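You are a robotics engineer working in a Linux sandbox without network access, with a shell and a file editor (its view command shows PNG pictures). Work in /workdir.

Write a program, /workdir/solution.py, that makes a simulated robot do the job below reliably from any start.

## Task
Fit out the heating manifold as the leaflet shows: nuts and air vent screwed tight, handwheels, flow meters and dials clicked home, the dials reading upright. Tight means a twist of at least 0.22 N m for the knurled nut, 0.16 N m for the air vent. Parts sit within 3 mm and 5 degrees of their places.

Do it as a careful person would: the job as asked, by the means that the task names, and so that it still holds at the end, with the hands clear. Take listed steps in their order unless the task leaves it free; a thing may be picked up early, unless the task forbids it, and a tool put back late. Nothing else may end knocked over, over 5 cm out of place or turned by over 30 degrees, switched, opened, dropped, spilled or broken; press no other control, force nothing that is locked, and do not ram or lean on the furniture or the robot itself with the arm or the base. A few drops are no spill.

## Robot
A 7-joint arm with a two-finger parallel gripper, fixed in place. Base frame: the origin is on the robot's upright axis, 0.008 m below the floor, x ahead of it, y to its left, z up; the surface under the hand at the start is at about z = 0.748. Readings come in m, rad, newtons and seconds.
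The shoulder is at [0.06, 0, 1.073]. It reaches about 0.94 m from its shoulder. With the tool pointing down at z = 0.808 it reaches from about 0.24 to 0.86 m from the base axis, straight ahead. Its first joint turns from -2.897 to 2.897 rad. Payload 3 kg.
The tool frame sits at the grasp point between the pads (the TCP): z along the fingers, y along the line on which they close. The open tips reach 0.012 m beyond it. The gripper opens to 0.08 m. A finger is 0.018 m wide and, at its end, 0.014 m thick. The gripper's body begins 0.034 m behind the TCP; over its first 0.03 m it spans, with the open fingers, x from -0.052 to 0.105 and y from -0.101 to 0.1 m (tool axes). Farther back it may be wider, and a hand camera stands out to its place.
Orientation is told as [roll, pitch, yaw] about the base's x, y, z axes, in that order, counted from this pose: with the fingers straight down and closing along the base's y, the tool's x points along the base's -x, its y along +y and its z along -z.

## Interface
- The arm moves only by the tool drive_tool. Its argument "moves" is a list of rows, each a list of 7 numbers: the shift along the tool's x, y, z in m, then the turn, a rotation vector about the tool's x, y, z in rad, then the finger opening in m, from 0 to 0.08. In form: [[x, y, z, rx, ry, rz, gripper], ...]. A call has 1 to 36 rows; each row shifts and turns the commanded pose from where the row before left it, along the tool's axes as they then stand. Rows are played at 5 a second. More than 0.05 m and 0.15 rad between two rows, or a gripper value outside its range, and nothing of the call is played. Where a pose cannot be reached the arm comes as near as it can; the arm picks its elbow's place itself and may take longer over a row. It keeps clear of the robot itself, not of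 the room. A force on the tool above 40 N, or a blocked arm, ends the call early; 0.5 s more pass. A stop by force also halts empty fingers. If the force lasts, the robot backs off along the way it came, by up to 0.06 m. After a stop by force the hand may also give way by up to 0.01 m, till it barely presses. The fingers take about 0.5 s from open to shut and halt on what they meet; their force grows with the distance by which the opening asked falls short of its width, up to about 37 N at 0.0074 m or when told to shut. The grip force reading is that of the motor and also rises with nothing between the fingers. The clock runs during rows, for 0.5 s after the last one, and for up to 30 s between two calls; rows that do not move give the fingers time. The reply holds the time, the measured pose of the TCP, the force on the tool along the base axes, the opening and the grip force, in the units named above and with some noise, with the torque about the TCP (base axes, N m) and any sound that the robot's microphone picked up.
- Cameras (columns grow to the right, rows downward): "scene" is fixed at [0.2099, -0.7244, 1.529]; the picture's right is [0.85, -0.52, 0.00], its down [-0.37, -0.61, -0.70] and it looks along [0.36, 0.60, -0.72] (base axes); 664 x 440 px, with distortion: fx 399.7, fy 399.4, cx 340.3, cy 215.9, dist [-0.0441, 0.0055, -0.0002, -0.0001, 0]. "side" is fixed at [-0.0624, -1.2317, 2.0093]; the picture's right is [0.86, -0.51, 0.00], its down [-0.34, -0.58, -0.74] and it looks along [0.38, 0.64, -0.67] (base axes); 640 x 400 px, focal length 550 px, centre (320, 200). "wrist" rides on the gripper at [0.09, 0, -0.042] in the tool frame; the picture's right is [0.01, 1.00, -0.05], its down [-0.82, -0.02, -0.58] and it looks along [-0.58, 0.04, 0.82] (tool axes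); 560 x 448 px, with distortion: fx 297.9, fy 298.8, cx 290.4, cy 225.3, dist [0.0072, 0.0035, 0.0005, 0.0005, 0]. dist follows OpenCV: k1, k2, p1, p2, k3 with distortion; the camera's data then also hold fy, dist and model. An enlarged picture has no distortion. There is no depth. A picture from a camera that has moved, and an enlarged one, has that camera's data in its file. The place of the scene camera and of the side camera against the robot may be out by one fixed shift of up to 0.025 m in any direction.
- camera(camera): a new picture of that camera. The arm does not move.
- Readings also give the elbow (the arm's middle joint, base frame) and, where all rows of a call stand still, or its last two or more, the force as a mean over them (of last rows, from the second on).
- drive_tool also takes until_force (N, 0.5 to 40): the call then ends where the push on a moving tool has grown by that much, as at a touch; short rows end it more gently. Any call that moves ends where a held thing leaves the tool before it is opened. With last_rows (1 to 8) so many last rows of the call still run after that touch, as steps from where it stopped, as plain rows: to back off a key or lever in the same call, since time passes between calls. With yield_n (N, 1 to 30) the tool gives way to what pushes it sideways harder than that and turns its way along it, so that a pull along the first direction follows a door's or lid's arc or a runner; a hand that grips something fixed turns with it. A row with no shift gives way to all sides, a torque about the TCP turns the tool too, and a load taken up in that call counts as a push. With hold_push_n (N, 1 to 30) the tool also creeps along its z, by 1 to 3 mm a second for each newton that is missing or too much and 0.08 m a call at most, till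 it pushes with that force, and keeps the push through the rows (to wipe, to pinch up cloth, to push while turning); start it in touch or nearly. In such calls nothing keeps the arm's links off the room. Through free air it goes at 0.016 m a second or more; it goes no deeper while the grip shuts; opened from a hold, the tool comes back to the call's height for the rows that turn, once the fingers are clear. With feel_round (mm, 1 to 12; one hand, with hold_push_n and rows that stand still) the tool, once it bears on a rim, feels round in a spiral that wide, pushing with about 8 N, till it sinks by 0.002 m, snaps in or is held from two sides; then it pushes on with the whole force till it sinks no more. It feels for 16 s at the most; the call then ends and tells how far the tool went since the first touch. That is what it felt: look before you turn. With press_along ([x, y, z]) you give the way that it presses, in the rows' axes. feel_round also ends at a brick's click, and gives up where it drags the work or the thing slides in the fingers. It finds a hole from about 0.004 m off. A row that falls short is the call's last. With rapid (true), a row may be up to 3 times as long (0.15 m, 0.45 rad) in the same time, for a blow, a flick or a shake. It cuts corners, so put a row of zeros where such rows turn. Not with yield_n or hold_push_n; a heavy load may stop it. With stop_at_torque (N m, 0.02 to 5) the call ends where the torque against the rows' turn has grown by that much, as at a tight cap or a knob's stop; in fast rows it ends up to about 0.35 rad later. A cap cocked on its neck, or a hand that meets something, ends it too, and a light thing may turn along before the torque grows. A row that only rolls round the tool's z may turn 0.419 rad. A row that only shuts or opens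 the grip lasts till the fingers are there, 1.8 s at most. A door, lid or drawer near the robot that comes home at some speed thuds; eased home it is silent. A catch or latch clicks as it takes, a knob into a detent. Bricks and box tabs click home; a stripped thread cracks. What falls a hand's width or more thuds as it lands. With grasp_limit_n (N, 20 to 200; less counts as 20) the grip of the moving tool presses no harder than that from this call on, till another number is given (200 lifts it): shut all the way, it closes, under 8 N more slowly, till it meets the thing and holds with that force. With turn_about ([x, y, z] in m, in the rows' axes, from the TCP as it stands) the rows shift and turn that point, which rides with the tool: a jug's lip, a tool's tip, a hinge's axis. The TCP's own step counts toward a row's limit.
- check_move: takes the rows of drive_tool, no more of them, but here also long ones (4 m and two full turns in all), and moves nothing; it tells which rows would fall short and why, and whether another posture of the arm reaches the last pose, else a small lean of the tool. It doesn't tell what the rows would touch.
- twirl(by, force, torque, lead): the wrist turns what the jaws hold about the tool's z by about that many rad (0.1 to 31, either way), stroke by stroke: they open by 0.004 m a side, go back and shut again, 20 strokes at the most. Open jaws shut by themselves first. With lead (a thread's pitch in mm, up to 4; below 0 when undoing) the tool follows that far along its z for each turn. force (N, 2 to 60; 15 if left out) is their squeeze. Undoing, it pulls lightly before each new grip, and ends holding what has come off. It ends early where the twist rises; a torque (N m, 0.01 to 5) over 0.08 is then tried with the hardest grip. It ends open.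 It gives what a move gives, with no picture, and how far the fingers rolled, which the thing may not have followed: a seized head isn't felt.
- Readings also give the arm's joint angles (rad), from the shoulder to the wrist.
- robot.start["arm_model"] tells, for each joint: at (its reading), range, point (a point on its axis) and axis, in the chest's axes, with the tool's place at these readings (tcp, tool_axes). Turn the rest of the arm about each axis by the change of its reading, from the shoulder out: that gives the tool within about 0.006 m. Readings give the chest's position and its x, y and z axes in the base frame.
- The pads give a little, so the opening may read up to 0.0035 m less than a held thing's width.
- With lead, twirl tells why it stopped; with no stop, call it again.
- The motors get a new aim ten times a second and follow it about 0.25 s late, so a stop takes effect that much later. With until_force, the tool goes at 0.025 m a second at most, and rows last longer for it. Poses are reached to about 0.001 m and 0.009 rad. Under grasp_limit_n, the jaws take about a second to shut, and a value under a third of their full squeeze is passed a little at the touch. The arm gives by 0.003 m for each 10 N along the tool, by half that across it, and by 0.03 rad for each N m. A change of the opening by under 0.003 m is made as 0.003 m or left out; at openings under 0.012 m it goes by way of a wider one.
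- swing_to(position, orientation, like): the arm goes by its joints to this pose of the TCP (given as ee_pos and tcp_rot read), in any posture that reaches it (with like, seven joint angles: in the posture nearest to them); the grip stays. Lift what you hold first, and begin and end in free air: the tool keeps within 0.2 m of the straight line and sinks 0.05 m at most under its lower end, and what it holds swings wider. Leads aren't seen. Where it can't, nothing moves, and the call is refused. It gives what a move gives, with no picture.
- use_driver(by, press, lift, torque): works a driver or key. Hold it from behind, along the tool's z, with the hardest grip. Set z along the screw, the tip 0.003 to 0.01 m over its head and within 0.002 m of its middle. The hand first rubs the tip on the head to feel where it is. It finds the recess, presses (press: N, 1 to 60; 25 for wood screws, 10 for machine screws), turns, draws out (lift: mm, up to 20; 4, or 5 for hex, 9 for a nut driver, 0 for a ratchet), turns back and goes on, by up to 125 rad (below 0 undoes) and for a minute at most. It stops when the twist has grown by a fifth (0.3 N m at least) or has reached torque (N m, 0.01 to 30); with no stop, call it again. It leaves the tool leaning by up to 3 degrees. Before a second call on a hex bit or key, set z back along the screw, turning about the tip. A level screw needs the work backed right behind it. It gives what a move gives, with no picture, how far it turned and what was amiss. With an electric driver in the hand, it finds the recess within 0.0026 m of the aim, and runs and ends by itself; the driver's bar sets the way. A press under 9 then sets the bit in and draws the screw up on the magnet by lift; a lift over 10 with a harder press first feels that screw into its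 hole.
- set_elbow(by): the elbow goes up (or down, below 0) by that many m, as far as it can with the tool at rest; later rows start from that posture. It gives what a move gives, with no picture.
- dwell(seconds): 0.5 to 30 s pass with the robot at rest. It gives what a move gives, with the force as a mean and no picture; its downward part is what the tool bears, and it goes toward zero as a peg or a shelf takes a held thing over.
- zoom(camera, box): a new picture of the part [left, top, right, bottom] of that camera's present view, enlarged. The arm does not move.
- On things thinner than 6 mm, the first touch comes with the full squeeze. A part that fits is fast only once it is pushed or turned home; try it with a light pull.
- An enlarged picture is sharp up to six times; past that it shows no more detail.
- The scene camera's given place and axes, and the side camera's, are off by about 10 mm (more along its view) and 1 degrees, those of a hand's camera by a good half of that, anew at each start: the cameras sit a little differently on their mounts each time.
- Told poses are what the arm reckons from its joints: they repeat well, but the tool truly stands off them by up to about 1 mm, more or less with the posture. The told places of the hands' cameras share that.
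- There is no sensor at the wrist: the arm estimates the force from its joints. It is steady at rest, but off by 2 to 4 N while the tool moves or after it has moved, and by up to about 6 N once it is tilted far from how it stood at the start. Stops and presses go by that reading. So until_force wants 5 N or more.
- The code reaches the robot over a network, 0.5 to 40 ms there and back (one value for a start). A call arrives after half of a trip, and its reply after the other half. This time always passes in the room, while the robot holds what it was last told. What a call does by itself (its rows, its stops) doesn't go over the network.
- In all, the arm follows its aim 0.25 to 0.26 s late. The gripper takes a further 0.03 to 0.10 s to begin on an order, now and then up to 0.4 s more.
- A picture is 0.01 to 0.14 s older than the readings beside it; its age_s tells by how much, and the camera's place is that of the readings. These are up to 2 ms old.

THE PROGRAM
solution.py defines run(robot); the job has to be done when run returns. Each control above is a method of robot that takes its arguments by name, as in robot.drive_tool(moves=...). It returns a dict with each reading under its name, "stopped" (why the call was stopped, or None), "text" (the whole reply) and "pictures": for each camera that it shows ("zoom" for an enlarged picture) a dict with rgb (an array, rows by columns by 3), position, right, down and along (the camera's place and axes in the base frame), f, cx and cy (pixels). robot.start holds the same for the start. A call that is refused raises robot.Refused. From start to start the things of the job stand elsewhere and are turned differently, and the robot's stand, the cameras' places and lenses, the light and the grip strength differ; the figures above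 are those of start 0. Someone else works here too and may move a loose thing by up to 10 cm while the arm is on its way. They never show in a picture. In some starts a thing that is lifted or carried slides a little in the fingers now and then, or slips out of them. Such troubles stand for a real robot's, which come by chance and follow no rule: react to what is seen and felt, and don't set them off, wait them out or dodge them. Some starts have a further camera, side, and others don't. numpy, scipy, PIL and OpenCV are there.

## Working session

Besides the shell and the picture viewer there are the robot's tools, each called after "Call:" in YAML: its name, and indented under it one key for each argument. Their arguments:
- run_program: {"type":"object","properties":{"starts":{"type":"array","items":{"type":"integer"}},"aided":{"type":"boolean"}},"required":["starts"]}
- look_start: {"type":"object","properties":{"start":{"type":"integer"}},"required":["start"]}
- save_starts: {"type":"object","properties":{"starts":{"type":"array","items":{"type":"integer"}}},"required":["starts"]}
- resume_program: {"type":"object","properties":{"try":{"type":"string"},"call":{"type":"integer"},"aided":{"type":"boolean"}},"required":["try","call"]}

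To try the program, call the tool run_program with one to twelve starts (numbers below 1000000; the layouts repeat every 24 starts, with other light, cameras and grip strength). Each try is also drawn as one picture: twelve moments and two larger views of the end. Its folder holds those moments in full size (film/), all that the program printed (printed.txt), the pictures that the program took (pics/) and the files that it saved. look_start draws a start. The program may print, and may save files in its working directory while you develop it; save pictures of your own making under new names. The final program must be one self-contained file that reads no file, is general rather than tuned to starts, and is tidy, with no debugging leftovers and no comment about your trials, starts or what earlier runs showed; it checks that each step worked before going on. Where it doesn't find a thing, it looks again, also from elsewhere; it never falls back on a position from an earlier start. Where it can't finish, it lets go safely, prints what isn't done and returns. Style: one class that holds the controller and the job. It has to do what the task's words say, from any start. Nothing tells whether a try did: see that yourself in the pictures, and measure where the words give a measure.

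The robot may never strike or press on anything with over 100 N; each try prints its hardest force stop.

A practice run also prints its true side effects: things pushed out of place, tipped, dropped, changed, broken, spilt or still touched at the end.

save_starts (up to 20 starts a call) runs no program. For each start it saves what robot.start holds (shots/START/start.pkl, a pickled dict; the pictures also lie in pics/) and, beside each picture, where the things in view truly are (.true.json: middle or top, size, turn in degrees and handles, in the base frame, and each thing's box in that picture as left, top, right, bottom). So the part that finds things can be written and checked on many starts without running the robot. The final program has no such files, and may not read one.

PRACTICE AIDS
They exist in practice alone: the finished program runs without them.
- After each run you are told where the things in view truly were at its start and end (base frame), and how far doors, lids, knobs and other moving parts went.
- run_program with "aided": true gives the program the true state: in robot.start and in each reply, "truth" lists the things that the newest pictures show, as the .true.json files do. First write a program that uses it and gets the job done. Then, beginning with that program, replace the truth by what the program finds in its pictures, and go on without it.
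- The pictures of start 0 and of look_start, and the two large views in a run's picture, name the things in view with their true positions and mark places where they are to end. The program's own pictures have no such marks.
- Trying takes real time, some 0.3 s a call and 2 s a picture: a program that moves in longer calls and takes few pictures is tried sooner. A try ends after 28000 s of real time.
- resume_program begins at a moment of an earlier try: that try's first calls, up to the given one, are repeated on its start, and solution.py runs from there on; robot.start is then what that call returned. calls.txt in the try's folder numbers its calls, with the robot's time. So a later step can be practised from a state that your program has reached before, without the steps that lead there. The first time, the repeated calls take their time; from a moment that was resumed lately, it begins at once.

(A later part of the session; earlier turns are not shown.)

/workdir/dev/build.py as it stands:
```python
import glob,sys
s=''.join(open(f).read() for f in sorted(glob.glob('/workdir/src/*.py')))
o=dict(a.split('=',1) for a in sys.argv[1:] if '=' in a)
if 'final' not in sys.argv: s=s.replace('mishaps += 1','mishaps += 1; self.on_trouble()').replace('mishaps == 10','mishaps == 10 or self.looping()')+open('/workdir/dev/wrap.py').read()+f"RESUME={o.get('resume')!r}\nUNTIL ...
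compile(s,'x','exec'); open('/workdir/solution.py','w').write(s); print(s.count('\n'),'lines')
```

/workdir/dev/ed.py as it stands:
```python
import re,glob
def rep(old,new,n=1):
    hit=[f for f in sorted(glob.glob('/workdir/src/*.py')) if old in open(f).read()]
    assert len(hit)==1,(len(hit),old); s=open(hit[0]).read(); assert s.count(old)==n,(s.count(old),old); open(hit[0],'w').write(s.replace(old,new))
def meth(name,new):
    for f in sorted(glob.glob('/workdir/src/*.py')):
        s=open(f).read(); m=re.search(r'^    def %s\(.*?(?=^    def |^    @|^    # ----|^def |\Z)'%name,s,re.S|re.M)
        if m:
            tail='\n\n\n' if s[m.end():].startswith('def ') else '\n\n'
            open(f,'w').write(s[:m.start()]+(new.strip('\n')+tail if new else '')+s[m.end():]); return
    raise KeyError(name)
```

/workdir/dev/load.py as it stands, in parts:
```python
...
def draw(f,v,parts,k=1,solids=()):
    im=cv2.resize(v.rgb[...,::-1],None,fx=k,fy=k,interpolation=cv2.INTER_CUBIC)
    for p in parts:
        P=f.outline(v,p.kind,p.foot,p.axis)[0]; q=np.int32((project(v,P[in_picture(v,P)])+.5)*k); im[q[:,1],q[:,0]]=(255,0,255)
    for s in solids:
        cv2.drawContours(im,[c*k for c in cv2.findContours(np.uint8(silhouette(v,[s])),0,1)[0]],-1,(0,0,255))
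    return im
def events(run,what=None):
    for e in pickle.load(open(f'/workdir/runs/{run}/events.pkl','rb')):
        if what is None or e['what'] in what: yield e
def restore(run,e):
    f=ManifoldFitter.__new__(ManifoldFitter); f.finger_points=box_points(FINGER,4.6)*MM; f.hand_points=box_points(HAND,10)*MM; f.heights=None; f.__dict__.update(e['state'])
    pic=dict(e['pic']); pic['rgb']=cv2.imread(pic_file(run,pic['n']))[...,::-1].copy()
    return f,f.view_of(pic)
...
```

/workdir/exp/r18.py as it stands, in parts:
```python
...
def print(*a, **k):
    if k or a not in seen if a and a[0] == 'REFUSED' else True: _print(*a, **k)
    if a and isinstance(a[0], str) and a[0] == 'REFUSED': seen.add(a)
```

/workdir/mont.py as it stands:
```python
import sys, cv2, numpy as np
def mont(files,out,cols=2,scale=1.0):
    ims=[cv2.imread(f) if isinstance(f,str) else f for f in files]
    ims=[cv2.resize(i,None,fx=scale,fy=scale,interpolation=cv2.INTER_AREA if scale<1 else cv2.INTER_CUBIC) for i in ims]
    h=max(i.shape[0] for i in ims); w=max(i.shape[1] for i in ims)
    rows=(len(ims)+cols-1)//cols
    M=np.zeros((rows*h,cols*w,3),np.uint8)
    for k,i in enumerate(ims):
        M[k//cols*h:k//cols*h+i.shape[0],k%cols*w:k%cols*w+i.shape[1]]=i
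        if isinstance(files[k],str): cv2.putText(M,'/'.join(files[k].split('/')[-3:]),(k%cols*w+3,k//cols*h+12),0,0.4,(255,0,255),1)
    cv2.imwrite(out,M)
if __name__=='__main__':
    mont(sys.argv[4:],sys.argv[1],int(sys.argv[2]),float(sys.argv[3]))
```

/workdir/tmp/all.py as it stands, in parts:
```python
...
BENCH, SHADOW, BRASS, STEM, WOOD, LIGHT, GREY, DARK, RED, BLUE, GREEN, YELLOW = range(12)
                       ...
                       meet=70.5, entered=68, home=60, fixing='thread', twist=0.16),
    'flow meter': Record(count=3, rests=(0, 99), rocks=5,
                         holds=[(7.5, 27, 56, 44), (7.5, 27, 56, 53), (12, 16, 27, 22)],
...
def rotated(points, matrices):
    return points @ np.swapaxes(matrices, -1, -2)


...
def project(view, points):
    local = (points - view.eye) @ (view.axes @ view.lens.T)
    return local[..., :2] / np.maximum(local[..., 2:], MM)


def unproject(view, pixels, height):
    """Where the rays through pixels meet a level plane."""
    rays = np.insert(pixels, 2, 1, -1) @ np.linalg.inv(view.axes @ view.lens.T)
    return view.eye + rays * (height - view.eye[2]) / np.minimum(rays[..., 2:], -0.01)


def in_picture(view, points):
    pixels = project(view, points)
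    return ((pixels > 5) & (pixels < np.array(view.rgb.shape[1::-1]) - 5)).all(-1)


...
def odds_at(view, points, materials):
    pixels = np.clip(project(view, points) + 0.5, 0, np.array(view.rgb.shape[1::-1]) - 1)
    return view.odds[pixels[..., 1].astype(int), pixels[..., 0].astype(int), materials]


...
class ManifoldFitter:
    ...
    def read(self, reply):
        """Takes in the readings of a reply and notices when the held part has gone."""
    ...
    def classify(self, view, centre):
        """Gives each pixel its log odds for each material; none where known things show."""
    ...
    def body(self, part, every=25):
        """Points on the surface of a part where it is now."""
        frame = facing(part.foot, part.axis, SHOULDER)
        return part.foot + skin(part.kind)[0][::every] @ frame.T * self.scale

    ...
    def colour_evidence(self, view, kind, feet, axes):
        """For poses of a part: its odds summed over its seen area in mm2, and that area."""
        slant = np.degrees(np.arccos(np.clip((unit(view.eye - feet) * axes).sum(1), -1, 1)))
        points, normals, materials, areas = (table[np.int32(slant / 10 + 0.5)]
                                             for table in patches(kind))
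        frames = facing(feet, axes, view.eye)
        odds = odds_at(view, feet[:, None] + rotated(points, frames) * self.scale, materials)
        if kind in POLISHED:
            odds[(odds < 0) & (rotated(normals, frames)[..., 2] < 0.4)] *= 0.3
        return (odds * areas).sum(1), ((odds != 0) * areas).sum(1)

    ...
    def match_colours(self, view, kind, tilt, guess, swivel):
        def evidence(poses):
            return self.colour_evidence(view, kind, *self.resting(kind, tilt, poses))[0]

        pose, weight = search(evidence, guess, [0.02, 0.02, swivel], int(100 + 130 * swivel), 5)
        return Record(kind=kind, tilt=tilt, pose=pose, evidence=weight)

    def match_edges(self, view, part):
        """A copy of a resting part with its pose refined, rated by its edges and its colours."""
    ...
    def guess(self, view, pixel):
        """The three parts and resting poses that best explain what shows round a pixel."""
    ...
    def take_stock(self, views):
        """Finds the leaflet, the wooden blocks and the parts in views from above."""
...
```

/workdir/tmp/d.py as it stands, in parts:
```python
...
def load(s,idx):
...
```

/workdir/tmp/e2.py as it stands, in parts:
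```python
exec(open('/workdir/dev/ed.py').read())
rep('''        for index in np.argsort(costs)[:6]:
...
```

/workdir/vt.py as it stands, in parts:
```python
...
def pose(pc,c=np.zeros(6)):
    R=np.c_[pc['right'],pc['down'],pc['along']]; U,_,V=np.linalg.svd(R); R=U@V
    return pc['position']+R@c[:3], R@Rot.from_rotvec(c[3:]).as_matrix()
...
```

View /workdir/tmp/a.png

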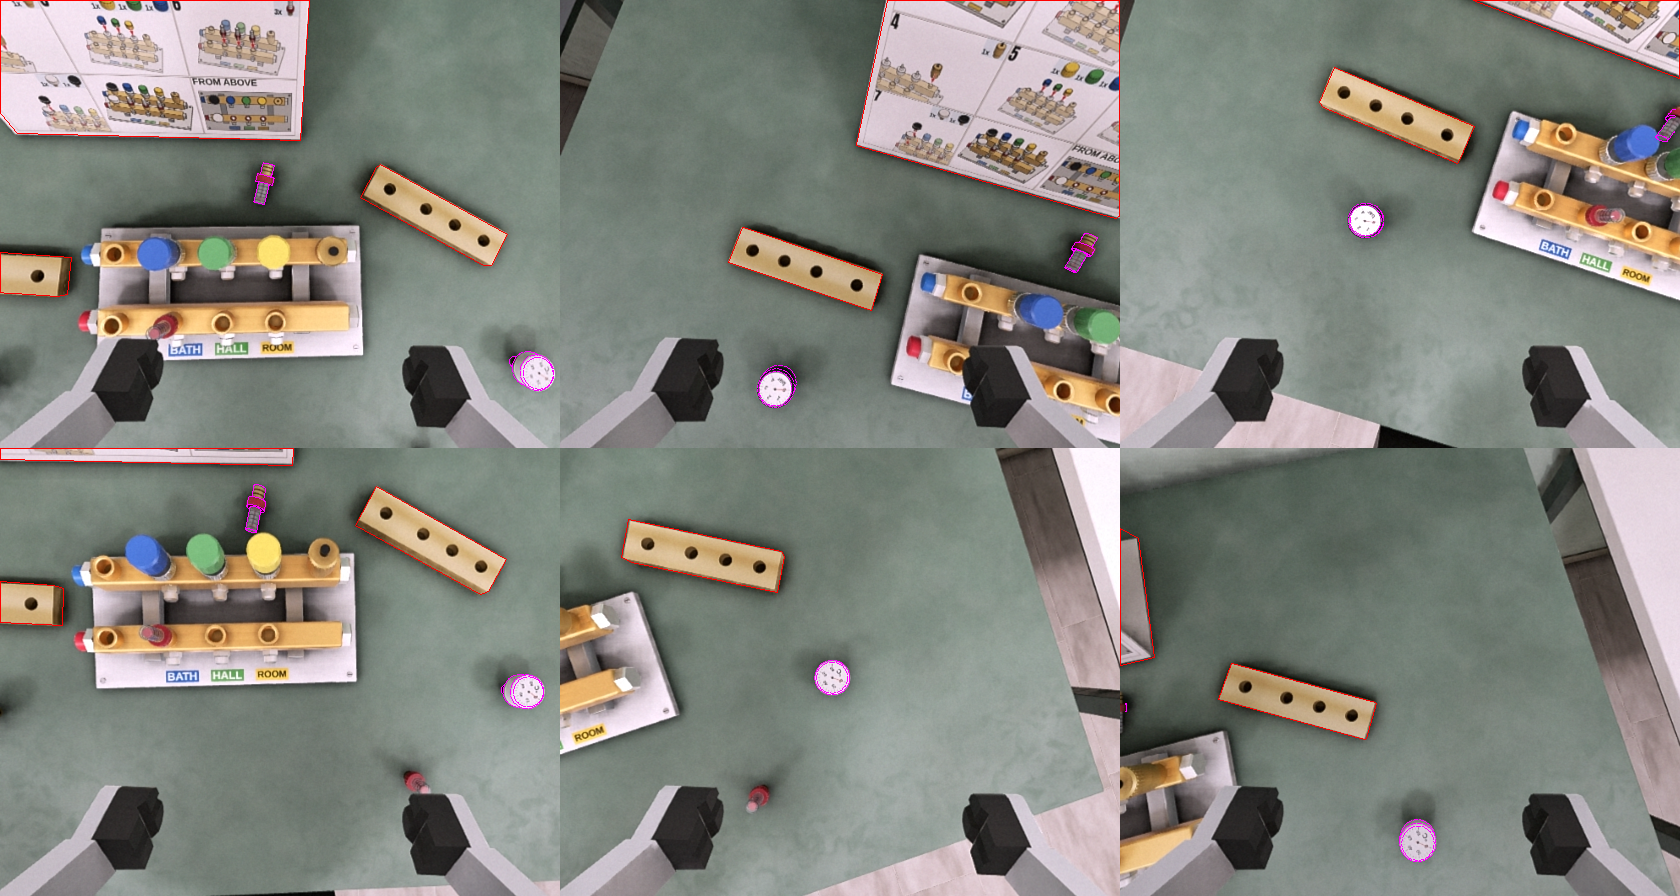

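```bash
cd /workdir && cat dev/t_why.py; cat > dev/t_why2.py <<'E'
exec(open('/workdir/dev/load.py').read())
run='043_start18'; E=list(events(run,['survey']))[:6]
R=[restore(run,e) for e in E]; f=R[-1][0]; V=[r[1] for r in R]
cred=f.credible
def c(p):
    r=cred(p); print(r,p.kind,p.tilt,p.pose*[1000,1000,57.3],'ev %.0f c %.2f e %.2f'%(p.evidence,p.colours,p.edges)); P.append(p); return r
P=[]; f.credible=c; f.take_stock(V)
bad=[p for p in P if np.linalg.norm(p.pose[:2]-[.35,-.27])<.05]
L=[]
for v in V[3:5]:
    for parts in ([],bad[:1],bad[-1:]):
        im=draw(f,v,parts,6); x,y=np.int32(project(v,np.array([.35,-.265,.745]))*6); L.append(im[y-200:y+200,x-200:x+200])
mont(L,'tmp/a.png',3,1)
E
python dev/t_why2.py
```

```text
exec(open('/workdir/dev/load.py').read())
import collections
for a in sys.argv[1:]:
    run,kind=a.split(':')
    f=ManifoldFitter(Record(start=reading([.5,0,1],DOWN,.08))); f.__dict__.update(pickle.load(open(f'runs/{run}/end.pkl','rb')))
    S=f.fixtures[-1]; print('leaflet',np.int32((S-f.origin)@f.frame/MM).tolist(),f.scale, 'origin',f.origin,np.degrees(heading(f.frame[:,1])))
    for p in f.parts:
        if not p.kind.startswith(kind): continue
        f.map_obstacles(p); print(p.kind,p.tilt,p.pose,(p.foot-f.origin)@f.frame/MM,'bearing',heading(p.foot))
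        C=collections.Counter()
        for g in f.grips(p):
            fr=f.room(g.position+f.fingers(g.opening)@g.axes.T); hr=f.room(g.position-.003*Z+f.hand_points@g.axes.T)
            ik=len(inverse(g.position,g.axes))>0; ik2=len(inverse(f.overhead(g.position,g.axes),g.axes))>0; r=bool(f.reach(g.position,g.axes))
            C[(fr>0,hr,ik,ik2,r)]+=1
            if fr and hr>=1 and ik: print('  yaw %.0f lean %.0f'%(np.degrees(heading(g.axes[:,0]@f.frame)),np.degrees(np.arccos(-g.axes[2,2]))),'camup' if g.axes[2,0]>0 else 'camdown',g.level,'%.3f'%g.opening,fr,hr,ik2,r) if C[(fr>0,hr,ik,ik2,r)]<4 else 0
        for k in sorted(C): print(k,C[k])
True thermometer 0 [ 458.99 -382.55    0.  ] ev 7258 c 4.43 e 1.18
True thermometer 0 [ 459.07 -382.33    0.  ] ev 9310 c 5.63 e 1.18
True thermometer 0 [ 459.13 -381.33    0.  ] ev 9967 c 6.35 e 1.15
True thermometer 0 [ 459.32 -381.02    0.  ] ev 10101 c 6.02 e 1.15
True flow meter 99 [718.17 -43.34 163.86] ev 3793 c 3.88 e 1.14
True flow meter 99 [718.82 -43.69 164.07] ev 3502 c 3.58 e 1.10
True flow meter 99 [717.49 -43.42 164.23] ev 3440 c 3.42 e 1.06
True pressure gauge 0 [464.97 317.69   0.  ] ev 8184 c 4.88 e 1.10
True pressure gauge 0 [463.19 318.06   0.  ] ev 8864 c 5.36 e 1.00
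False pressure gauge 90 [ 185.2   140.96 -130.72] ev 266 c 2.24 e 0.38
False pressure gauge 90 [ 178.6   -88.89 -116.67] ev 270 c 2.16 e 0.00
False flow meter 99 [ 344.78 -240.14  122.66] ev 789 c 0.78 e 0.75
False flow meter 99 [ 344.76 -240.12  122.73] ev 782 c 0.78 e 0.75
False thermometer 90 [1041.21 -417.61  159.54] ev 370 c 2.63 e 0.00
```

View /workdir/tmp/a.png

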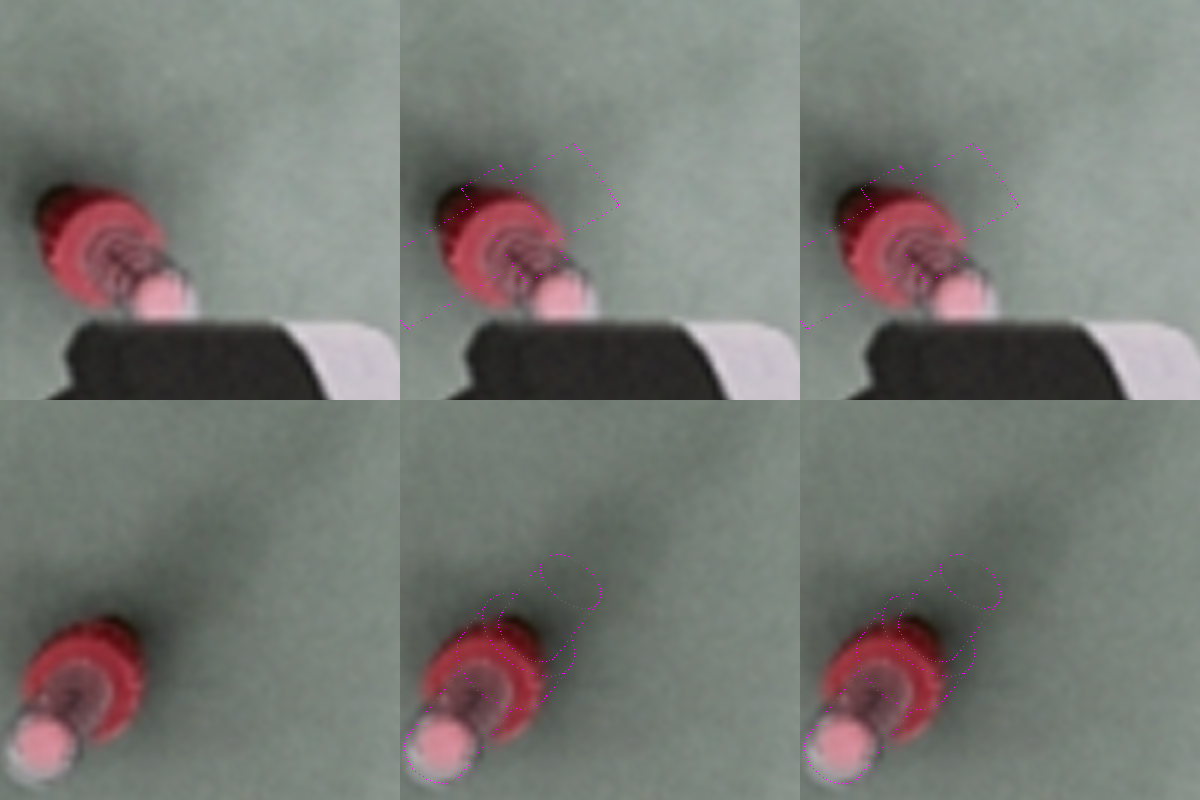

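```bash
cd /workdir && cat > dev/t_why2.py <<'E'
exec(open('/workdir/dev/load.py').read())
run='043_start18'; E=list(events(run,['survey']))[:6]
R=[restore(run,e) for e in E]; f=R[-1][0]; V=[r[1] for r in R]
f.take_stock(V)
mc=f.match_colours
def m(*a):
    p=mc(*a); print('   ',p.kind,p.tilt,p.pose*[1000,1000,57.3],'%.0f'%p.evidence); return p
f.match_colours=m
L=[]
for v in V[3:5]:
    G=f.guess(v,project(v,np.array([.345,-.245,.76])))
    up=f.match_edges(v,mc(v,'flow meter',0,[.35,-.245,0],0))
    for p in G+[up]: print(p.kind,p.tilt,p.pose*[1000,1000,57.3],'ev %.0f c %.2f e %.2f'%(p.evidence,p.colours,p.edges))
    x,y=np.int32(project(v,np.array([.345,-.245,.76]))*6)
    for parts in ([up],G[:1]):
        im=draw(f,v,parts,6); L.append(im[y-200:y+200,x-200:x+200])
    pal=np.uint8([(90,120,90),(40,60,40),(60,170,220),(30,100,130),(130,190,220),(255,255,255),(150,150,150),(0,0,0),(0,0,255),(255,0,0),(0,255,0),(0,255,255)])
    L.append(cv2.resize(pal[v.odds.argmax(2)],None,fx=6,fy=6,interpolation=0)[y-200:y+200,x-200:x+200])
mont(L,'tmp/a.png',3,1)
E
python dev/t_why2.py
```

```text
    flow meter 0 [ 346.89 -242.1     0.  ] 246
    flow meter 99 [ 327.21 -261.65   32.9 ] 271
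    flow meter 99 [ 307.87 -249.12  231.84] 0
    pressure gauge 0 [ 325.91 -232.2     0.  ] 0
    pressure gauge 59 [ 336.44 -241.71   75.71] 224
    pressure gauge 59 [ 336.89 -249.2   271.81] 168
    pressure gauge 90 [ 340.55 -242.85  -41.07] 157
    pressure gauge 90 [ 332.54 -245.94  117.32] 0
    pressure gauge 180 [ 326.48 -255.02    0.  ] 62
    thermometer 0 [ 325.91 -232.2     0.  ] 0
    thermometer 59 [ 331.08 -240.26  160.76] 152
    thermometer 59 [ 331.01 -250.56  325.09] 96
    thermometer 90 [ 333.13 -251.14  -56.64] 115
    thermometer 90 [ 313.79 -238.61  142.3 ] 0
    thermometer 180 [ 323.03 -246.48    0.  ] 0
flow meter 0 [ 345.36 -236.88    0.  ] ev 128 c 0.76 e 0.88
flow meter 99 [ 329.05 -260.99   46.24] ev 24 c 0.26 e 0.58
pressure gauge 90 [ 346.22 -239.05  -39.46] ev -63 c -0.22 e 0.61
flow meter 0 [ 345.35 -236.93    0.  ] ev 128 c 0.76 e 0.88
    flow meter 0 [ 345.76 -239.71    0.  ] 567
    flow meter 99 [ 344.31 -238.51  123.17] 1055
    flow meter 99 [ 345.58 -238.94  304.98] 129
    pressure gauge 0 [ 349.91 -236.97    0.  ] -2171
    pressure gauge 59 [ 342.36 -223.64  127.65] -882
    pressure gauge 59 [ 358.52 -194.62  333.47] -1090
    pressure gauge 90 [ 352.1  -238.53   21.28] -944
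    pressure gauge 90 [ 344.14 -240.9   182.19] -1401
    pressure gauge 180 [ 345.57 -227.8     0.  ] -1684
    thermometer 0 [ 346.87 -231.24    0.  ] -2803
    thermometer 59 [ 339.38 -217.89  145.36] -922
    thermometer 59 [ 352.65 -189.28  330.13] -730
    thermometer 90 [ 347.4  -235.23   25.52] -1195
    thermometer 90 [ 343.88 -235.8   194.6 ] -1465
    thermometer 180 [ 347.92 -219.83    0.  ] -2587
flow meter 99 [ 344.45 -240.15  122.25] ev 849 c 0.84 e 0.75
flow meter 0 [ 345.33 -238.4     0.  ] ev 480 c 0.62 e 1.06
```

View /workdir/tmp/a.png

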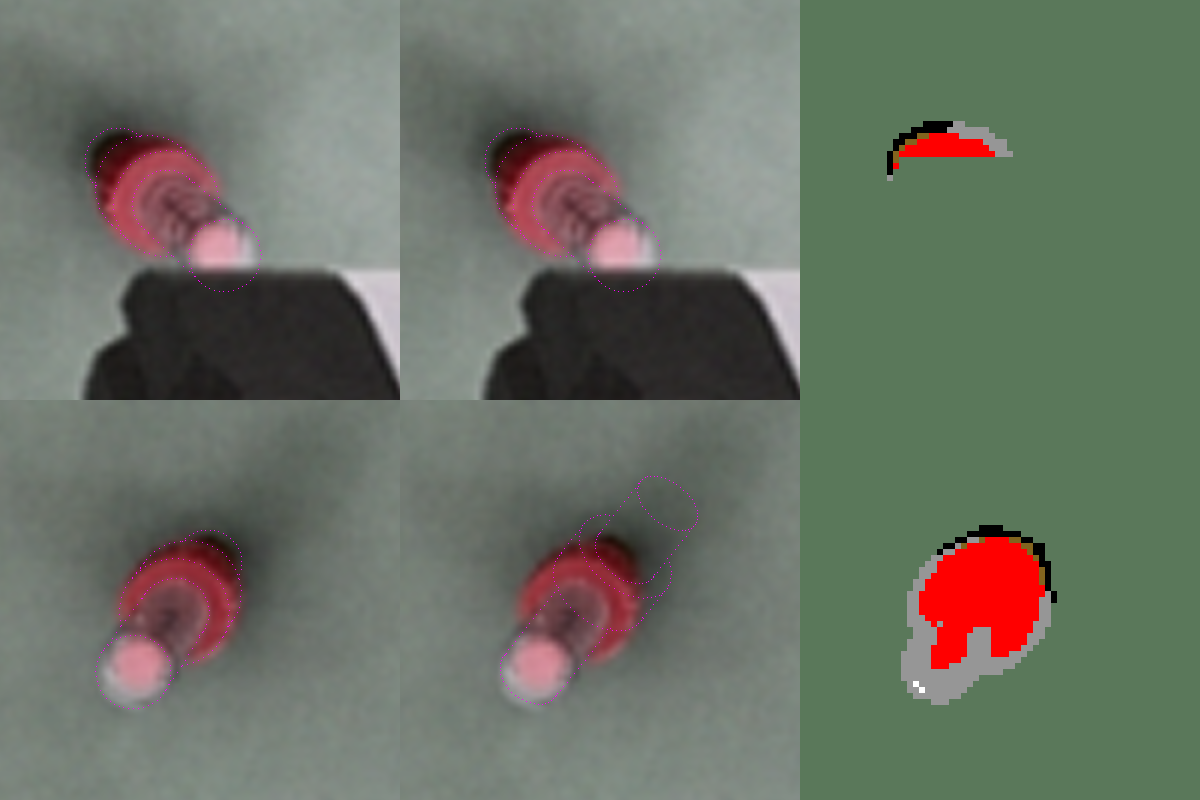

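```bash
cd /workdir && cat > tmp/e3.py <<'E'
exec(open('/workdir/dev/ed.py').read())
rep('''        odds = odds_at(view, feet[:, None] + rotated(points, frames) * self.scale, materials)
''','''        places = feet[:, None] + rotated(points, frames) * self.scale
        odds = odds_at(view, places, materials)
        if kind == 'flow meter':    # when it stands, the red collar shows through its glass
            glass = (points[..., 2] > 27) & (axes[:, 2:] > 0.9)
            odds[glass] = np.maximum(odds_at(view, places, GREY), odds_at(view, places, RED))[glass]
''')
E
python tmp/e3.py && python dev/t_why2.py | grep -v "^ " ; cat > dev/t_meter.py <<'E'
exec(open('/workdir/dev/load.py').read())
# for every known lying part in survey views: the merit of the upright meter against the part's own
for run in sys.argv[1:]:
    EE=list(events(run,['survey']))[:6]; R=[restore(run,e) for e in EE]; f=R[-1][0]; V=[r[1] for r in R]
    s=pickle.load(open(f'runs/{run}/state0.pkl','rb')); f.fixtures,f.blocks=s['fixtures'],s['blocks']; out=[]
    for v in V: f.classify(v,(f.origin+np.r_[v.eye[:2],f.origin[2]])/2)
    for p in s['parts']:
        if p.kind not in ('flow meter','knurled nut','valve insert'): continue
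        worst=0
        for v in V:
            if not in_picture(v,f.body(p)).all(): continue
            own=f.match_edges(v,p)
            if own.evidence<0.6*p.evidence: continue
            x,y,_=unproject(v,project(v,f.body(p).mean(0)),f.origin[2]+.026)
            up=f.match_edges(v,f.match_colours(v,'flow meter',0,[x,y,0],0)); worst=max(worst,up.merit/own.merit)
        out.append('%s%d %.2f'%(p.kind[0],p.tilt,worst))
    print(run,*sorted(out),flush=True)
E
(python dev/t_meter.py $(cd runs; ls -d 024_* ) > tmp/m1.txt 2>&1 &) ; python dev/t_meter.py $(cd runs; ls -d 027_* 030_* 042_*); sleep 5; cat tmp/m1.txt
```

```text
flow meter 0 [ 346.   -239.31    0.  ] ev 0 c 0.00 e 0.72
flow meter 0 [ 346.6  -242.23    0.  ] ev 0 c 0.00 e 0.59
flow meter 0 [ 345.37 -238.61    0.  ] ev 0 c 0.00 e 1.07
flow meter 0 [ 345.37 -238.58    0.  ] ev 0 c 0.00 e 1.07
027_start74 f99 0.06 f99 0.14 f99 0.20 k0 0.01 k0 0.01 k0 0.02 v0 0.09 v0 0.22 v0 0.22
027_start75 f99 0.10 f99 0.12 f99 0.20 k0 0.01 k0 0.01 k0 0.01 v0 0.02 v0 0.05 v0 0.05
027_start77 f99 0.09 f99 0.25 k0 0.02 k0 0.03 k0 0.03 v0 0.05 v0 0.12 v0 0.13
027_start79 f99 0.10 f99 0.20 f99 0.21 k0 0.01 k0 0.01 k0 0.01 v0 0.06 v0 0.15 v0 0.20
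027_start80 f99 0.09 f99 0.14 f99 0.16 k0 0.01 k0 0.01 k0 0.02 v0 0.12 v0 0.19 v0 0.22
027_start96 f99 0.05 f99 0.13 f99 0.15 k0 0.01 k0 0.01 k0 0.02 v0 0.00 v0 0.10 v0 0.11
030_start104 f99 0.09 f99 0.11 f99 0.15 k0 0.03 k0 0.03 k0 0.04 v0 0.08 v0 0.32 v0 0.33
030_start76 f99 0.03 f99 0.09 f99 0.20 k0 0.02 k0 0.03 k0 0.04 v0 0.14 v0 0.15 v0 0.33
030_start78 f99 0.12 f99 0.13 f99 0.14 k0 0.02 k0 0.02 k0 0.02 v0 0.16 v0 0.22 v0 0.29
030_start81 f99 0.07 f99 0.10 f99 0.14 k0 0.01 k0 0.02 k0 0.02 v0 0.02 v0 0.13 v0 0.22
030_start82 f99 0.07 f99 0.10 f99 0.14 k0 0.01 k0 0.02 k0 0.03 v0 0.03 v0 0.06 v0 0.15
030_start83 f99 0.16 f99 0.16 f99 0.17 k0 0.02 k0 0.02 k0 0.02 v0 0.07 v0 0.13 v0 0.15
042_start15 f99 0.08 f99 0.16 f99 0.17 k0 0.02 k0 0.02 k0 0.02 v0 0.07 v0 0.15 v0 0.23
042_start18 f99 0.11 f99 0.11 f99 0.13 k0 0.02 k0 0.02 k0 0.03 v0 0.10 v0 0.19 v0 0.30
024_start50 f99 0.07 f99 0.14 f99 0.21 k0 0.01 k0 0.01 k0 0.02 v0 0.11 v0 0.22 v0 0.25
024_start51 f99 0.10 f99 0.17 f99 0.27 k0 0.01 k0 0.03 k0 0.04 v0 0.04 v0 0.10 v0 0.12
024_start52 f99 0.09 f99 0.11 f99 0.17 k0 0.02 k0 0.03 k0 0.03 v0 0.05 v0 0.10 v0 0.21
024_start53 f99 0.09 f99 0.13 f99 0.20 k0 0.01 k0 0.01 k0 0.01 v0 0.07 v0 0.09 v0 0.10
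024_start54 f99 0.09 f99 0.10 f99 0.12 k0 0.02 k0 0.02 k0 0.03 v0 0.15 v0 0.20 v0 0.23
024_start55 f99 0.11 f99 0.17 f99 0.22 k0 0.01 k0 0.02 k0 0.03 v0 0.07 v0 0.11 v0 0.11
024_start56 f99 0.09 f99 0.11 f99 0.13 k0 0.03 k0 0.03 k0 0.03 v0 0.05 v0 0.10 v0 0.20
024_start57 f99 0.07 f99 0.12 f99 0.13 k0 0.02 k0 0.02 k0 0.02 v0 0.15 v0 0.26 v0 0.41
024_start58 f99 0.12 f99 0.14 f99 0.14 k0 0.01 k0 0.01 k0 0.01 v0 0.04 v0 0.07 v0 0.14
024_start59 f99 0.11 f99 0.14 f99 0.17 k0 0.02 k0 0.02 k0 0.02 v0 0.11 v0 0.16 v0 0.33
024_start72 f99 0.12 f99 0.16 f99 0.18 k0 0.03 k0 0.03 k0 0.04 v0 0.14 v0 0.16 v0 0.20
024_start97 f99 0.11 f99 0.16 f99 0.24 k0 0.02 k0 0.03 k0 0.03 v0 0.04 v0 0.11 v0 0.12
```

```bash
cd /workdir && python - <<'E'
exec(open('/workdir/dev/ed.py').read())
rep("rests=(0, 99), rocks=5","rests=(0, 99, 180), rocks=5")
E
sed -i "s/'flow meter',0,\[x,y,0\],0/'flow meter',180,[x,y,0],0/" dev/t_meter.py; python dev/t_meter.py $(cd runs; ls -d 030_*); python dev/build.py; rm -rf tmp/src_v6; cp -r src tmp/src_v6; awk 'length>100{print FILENAME": "FNR}' src/*.py; df -h /workdir | tail -1
```

```text
030_start104 f99 0.13 f99 0.18 f99 0.32 k0 0.00 k0 0.00 k0 0.01 v0 0.15 v0 0.24 v0 0.36
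030_start76 f99 0.06 f99 0.08 f99 0.13 k0 0.00 k0 0.00 k0 0.00 v0 0.12 v0 0.22 v0 0.30
030_start78 f99 0.10 f99 0.10 f99 0.12 k0 0.01 k0 0.01 k0 0.01 v0 0.12 v0 0.20 v0 0.23
030_start81 f99 0.02 f99 0.11 f99 0.13 k0 0.00 k0 0.00 k0 0.00 v0 0.00 v0 0.15 v0 0.29
030_start82 f99 0.03 f99 0.08 f99 0.11 k0 0.00 k0 0.00 k0 0.01 v0 0.13 v0 0.15 v0 0.20
030_start83 f99 0.02 f99 0.08 f99 0.25 k0 0.00 k0 0.00 k0 0.01 v0 0.13 v0 0.17 v0 0.26
1539 lines
/dev/vda        252G  4.3G   77G   6% /
```

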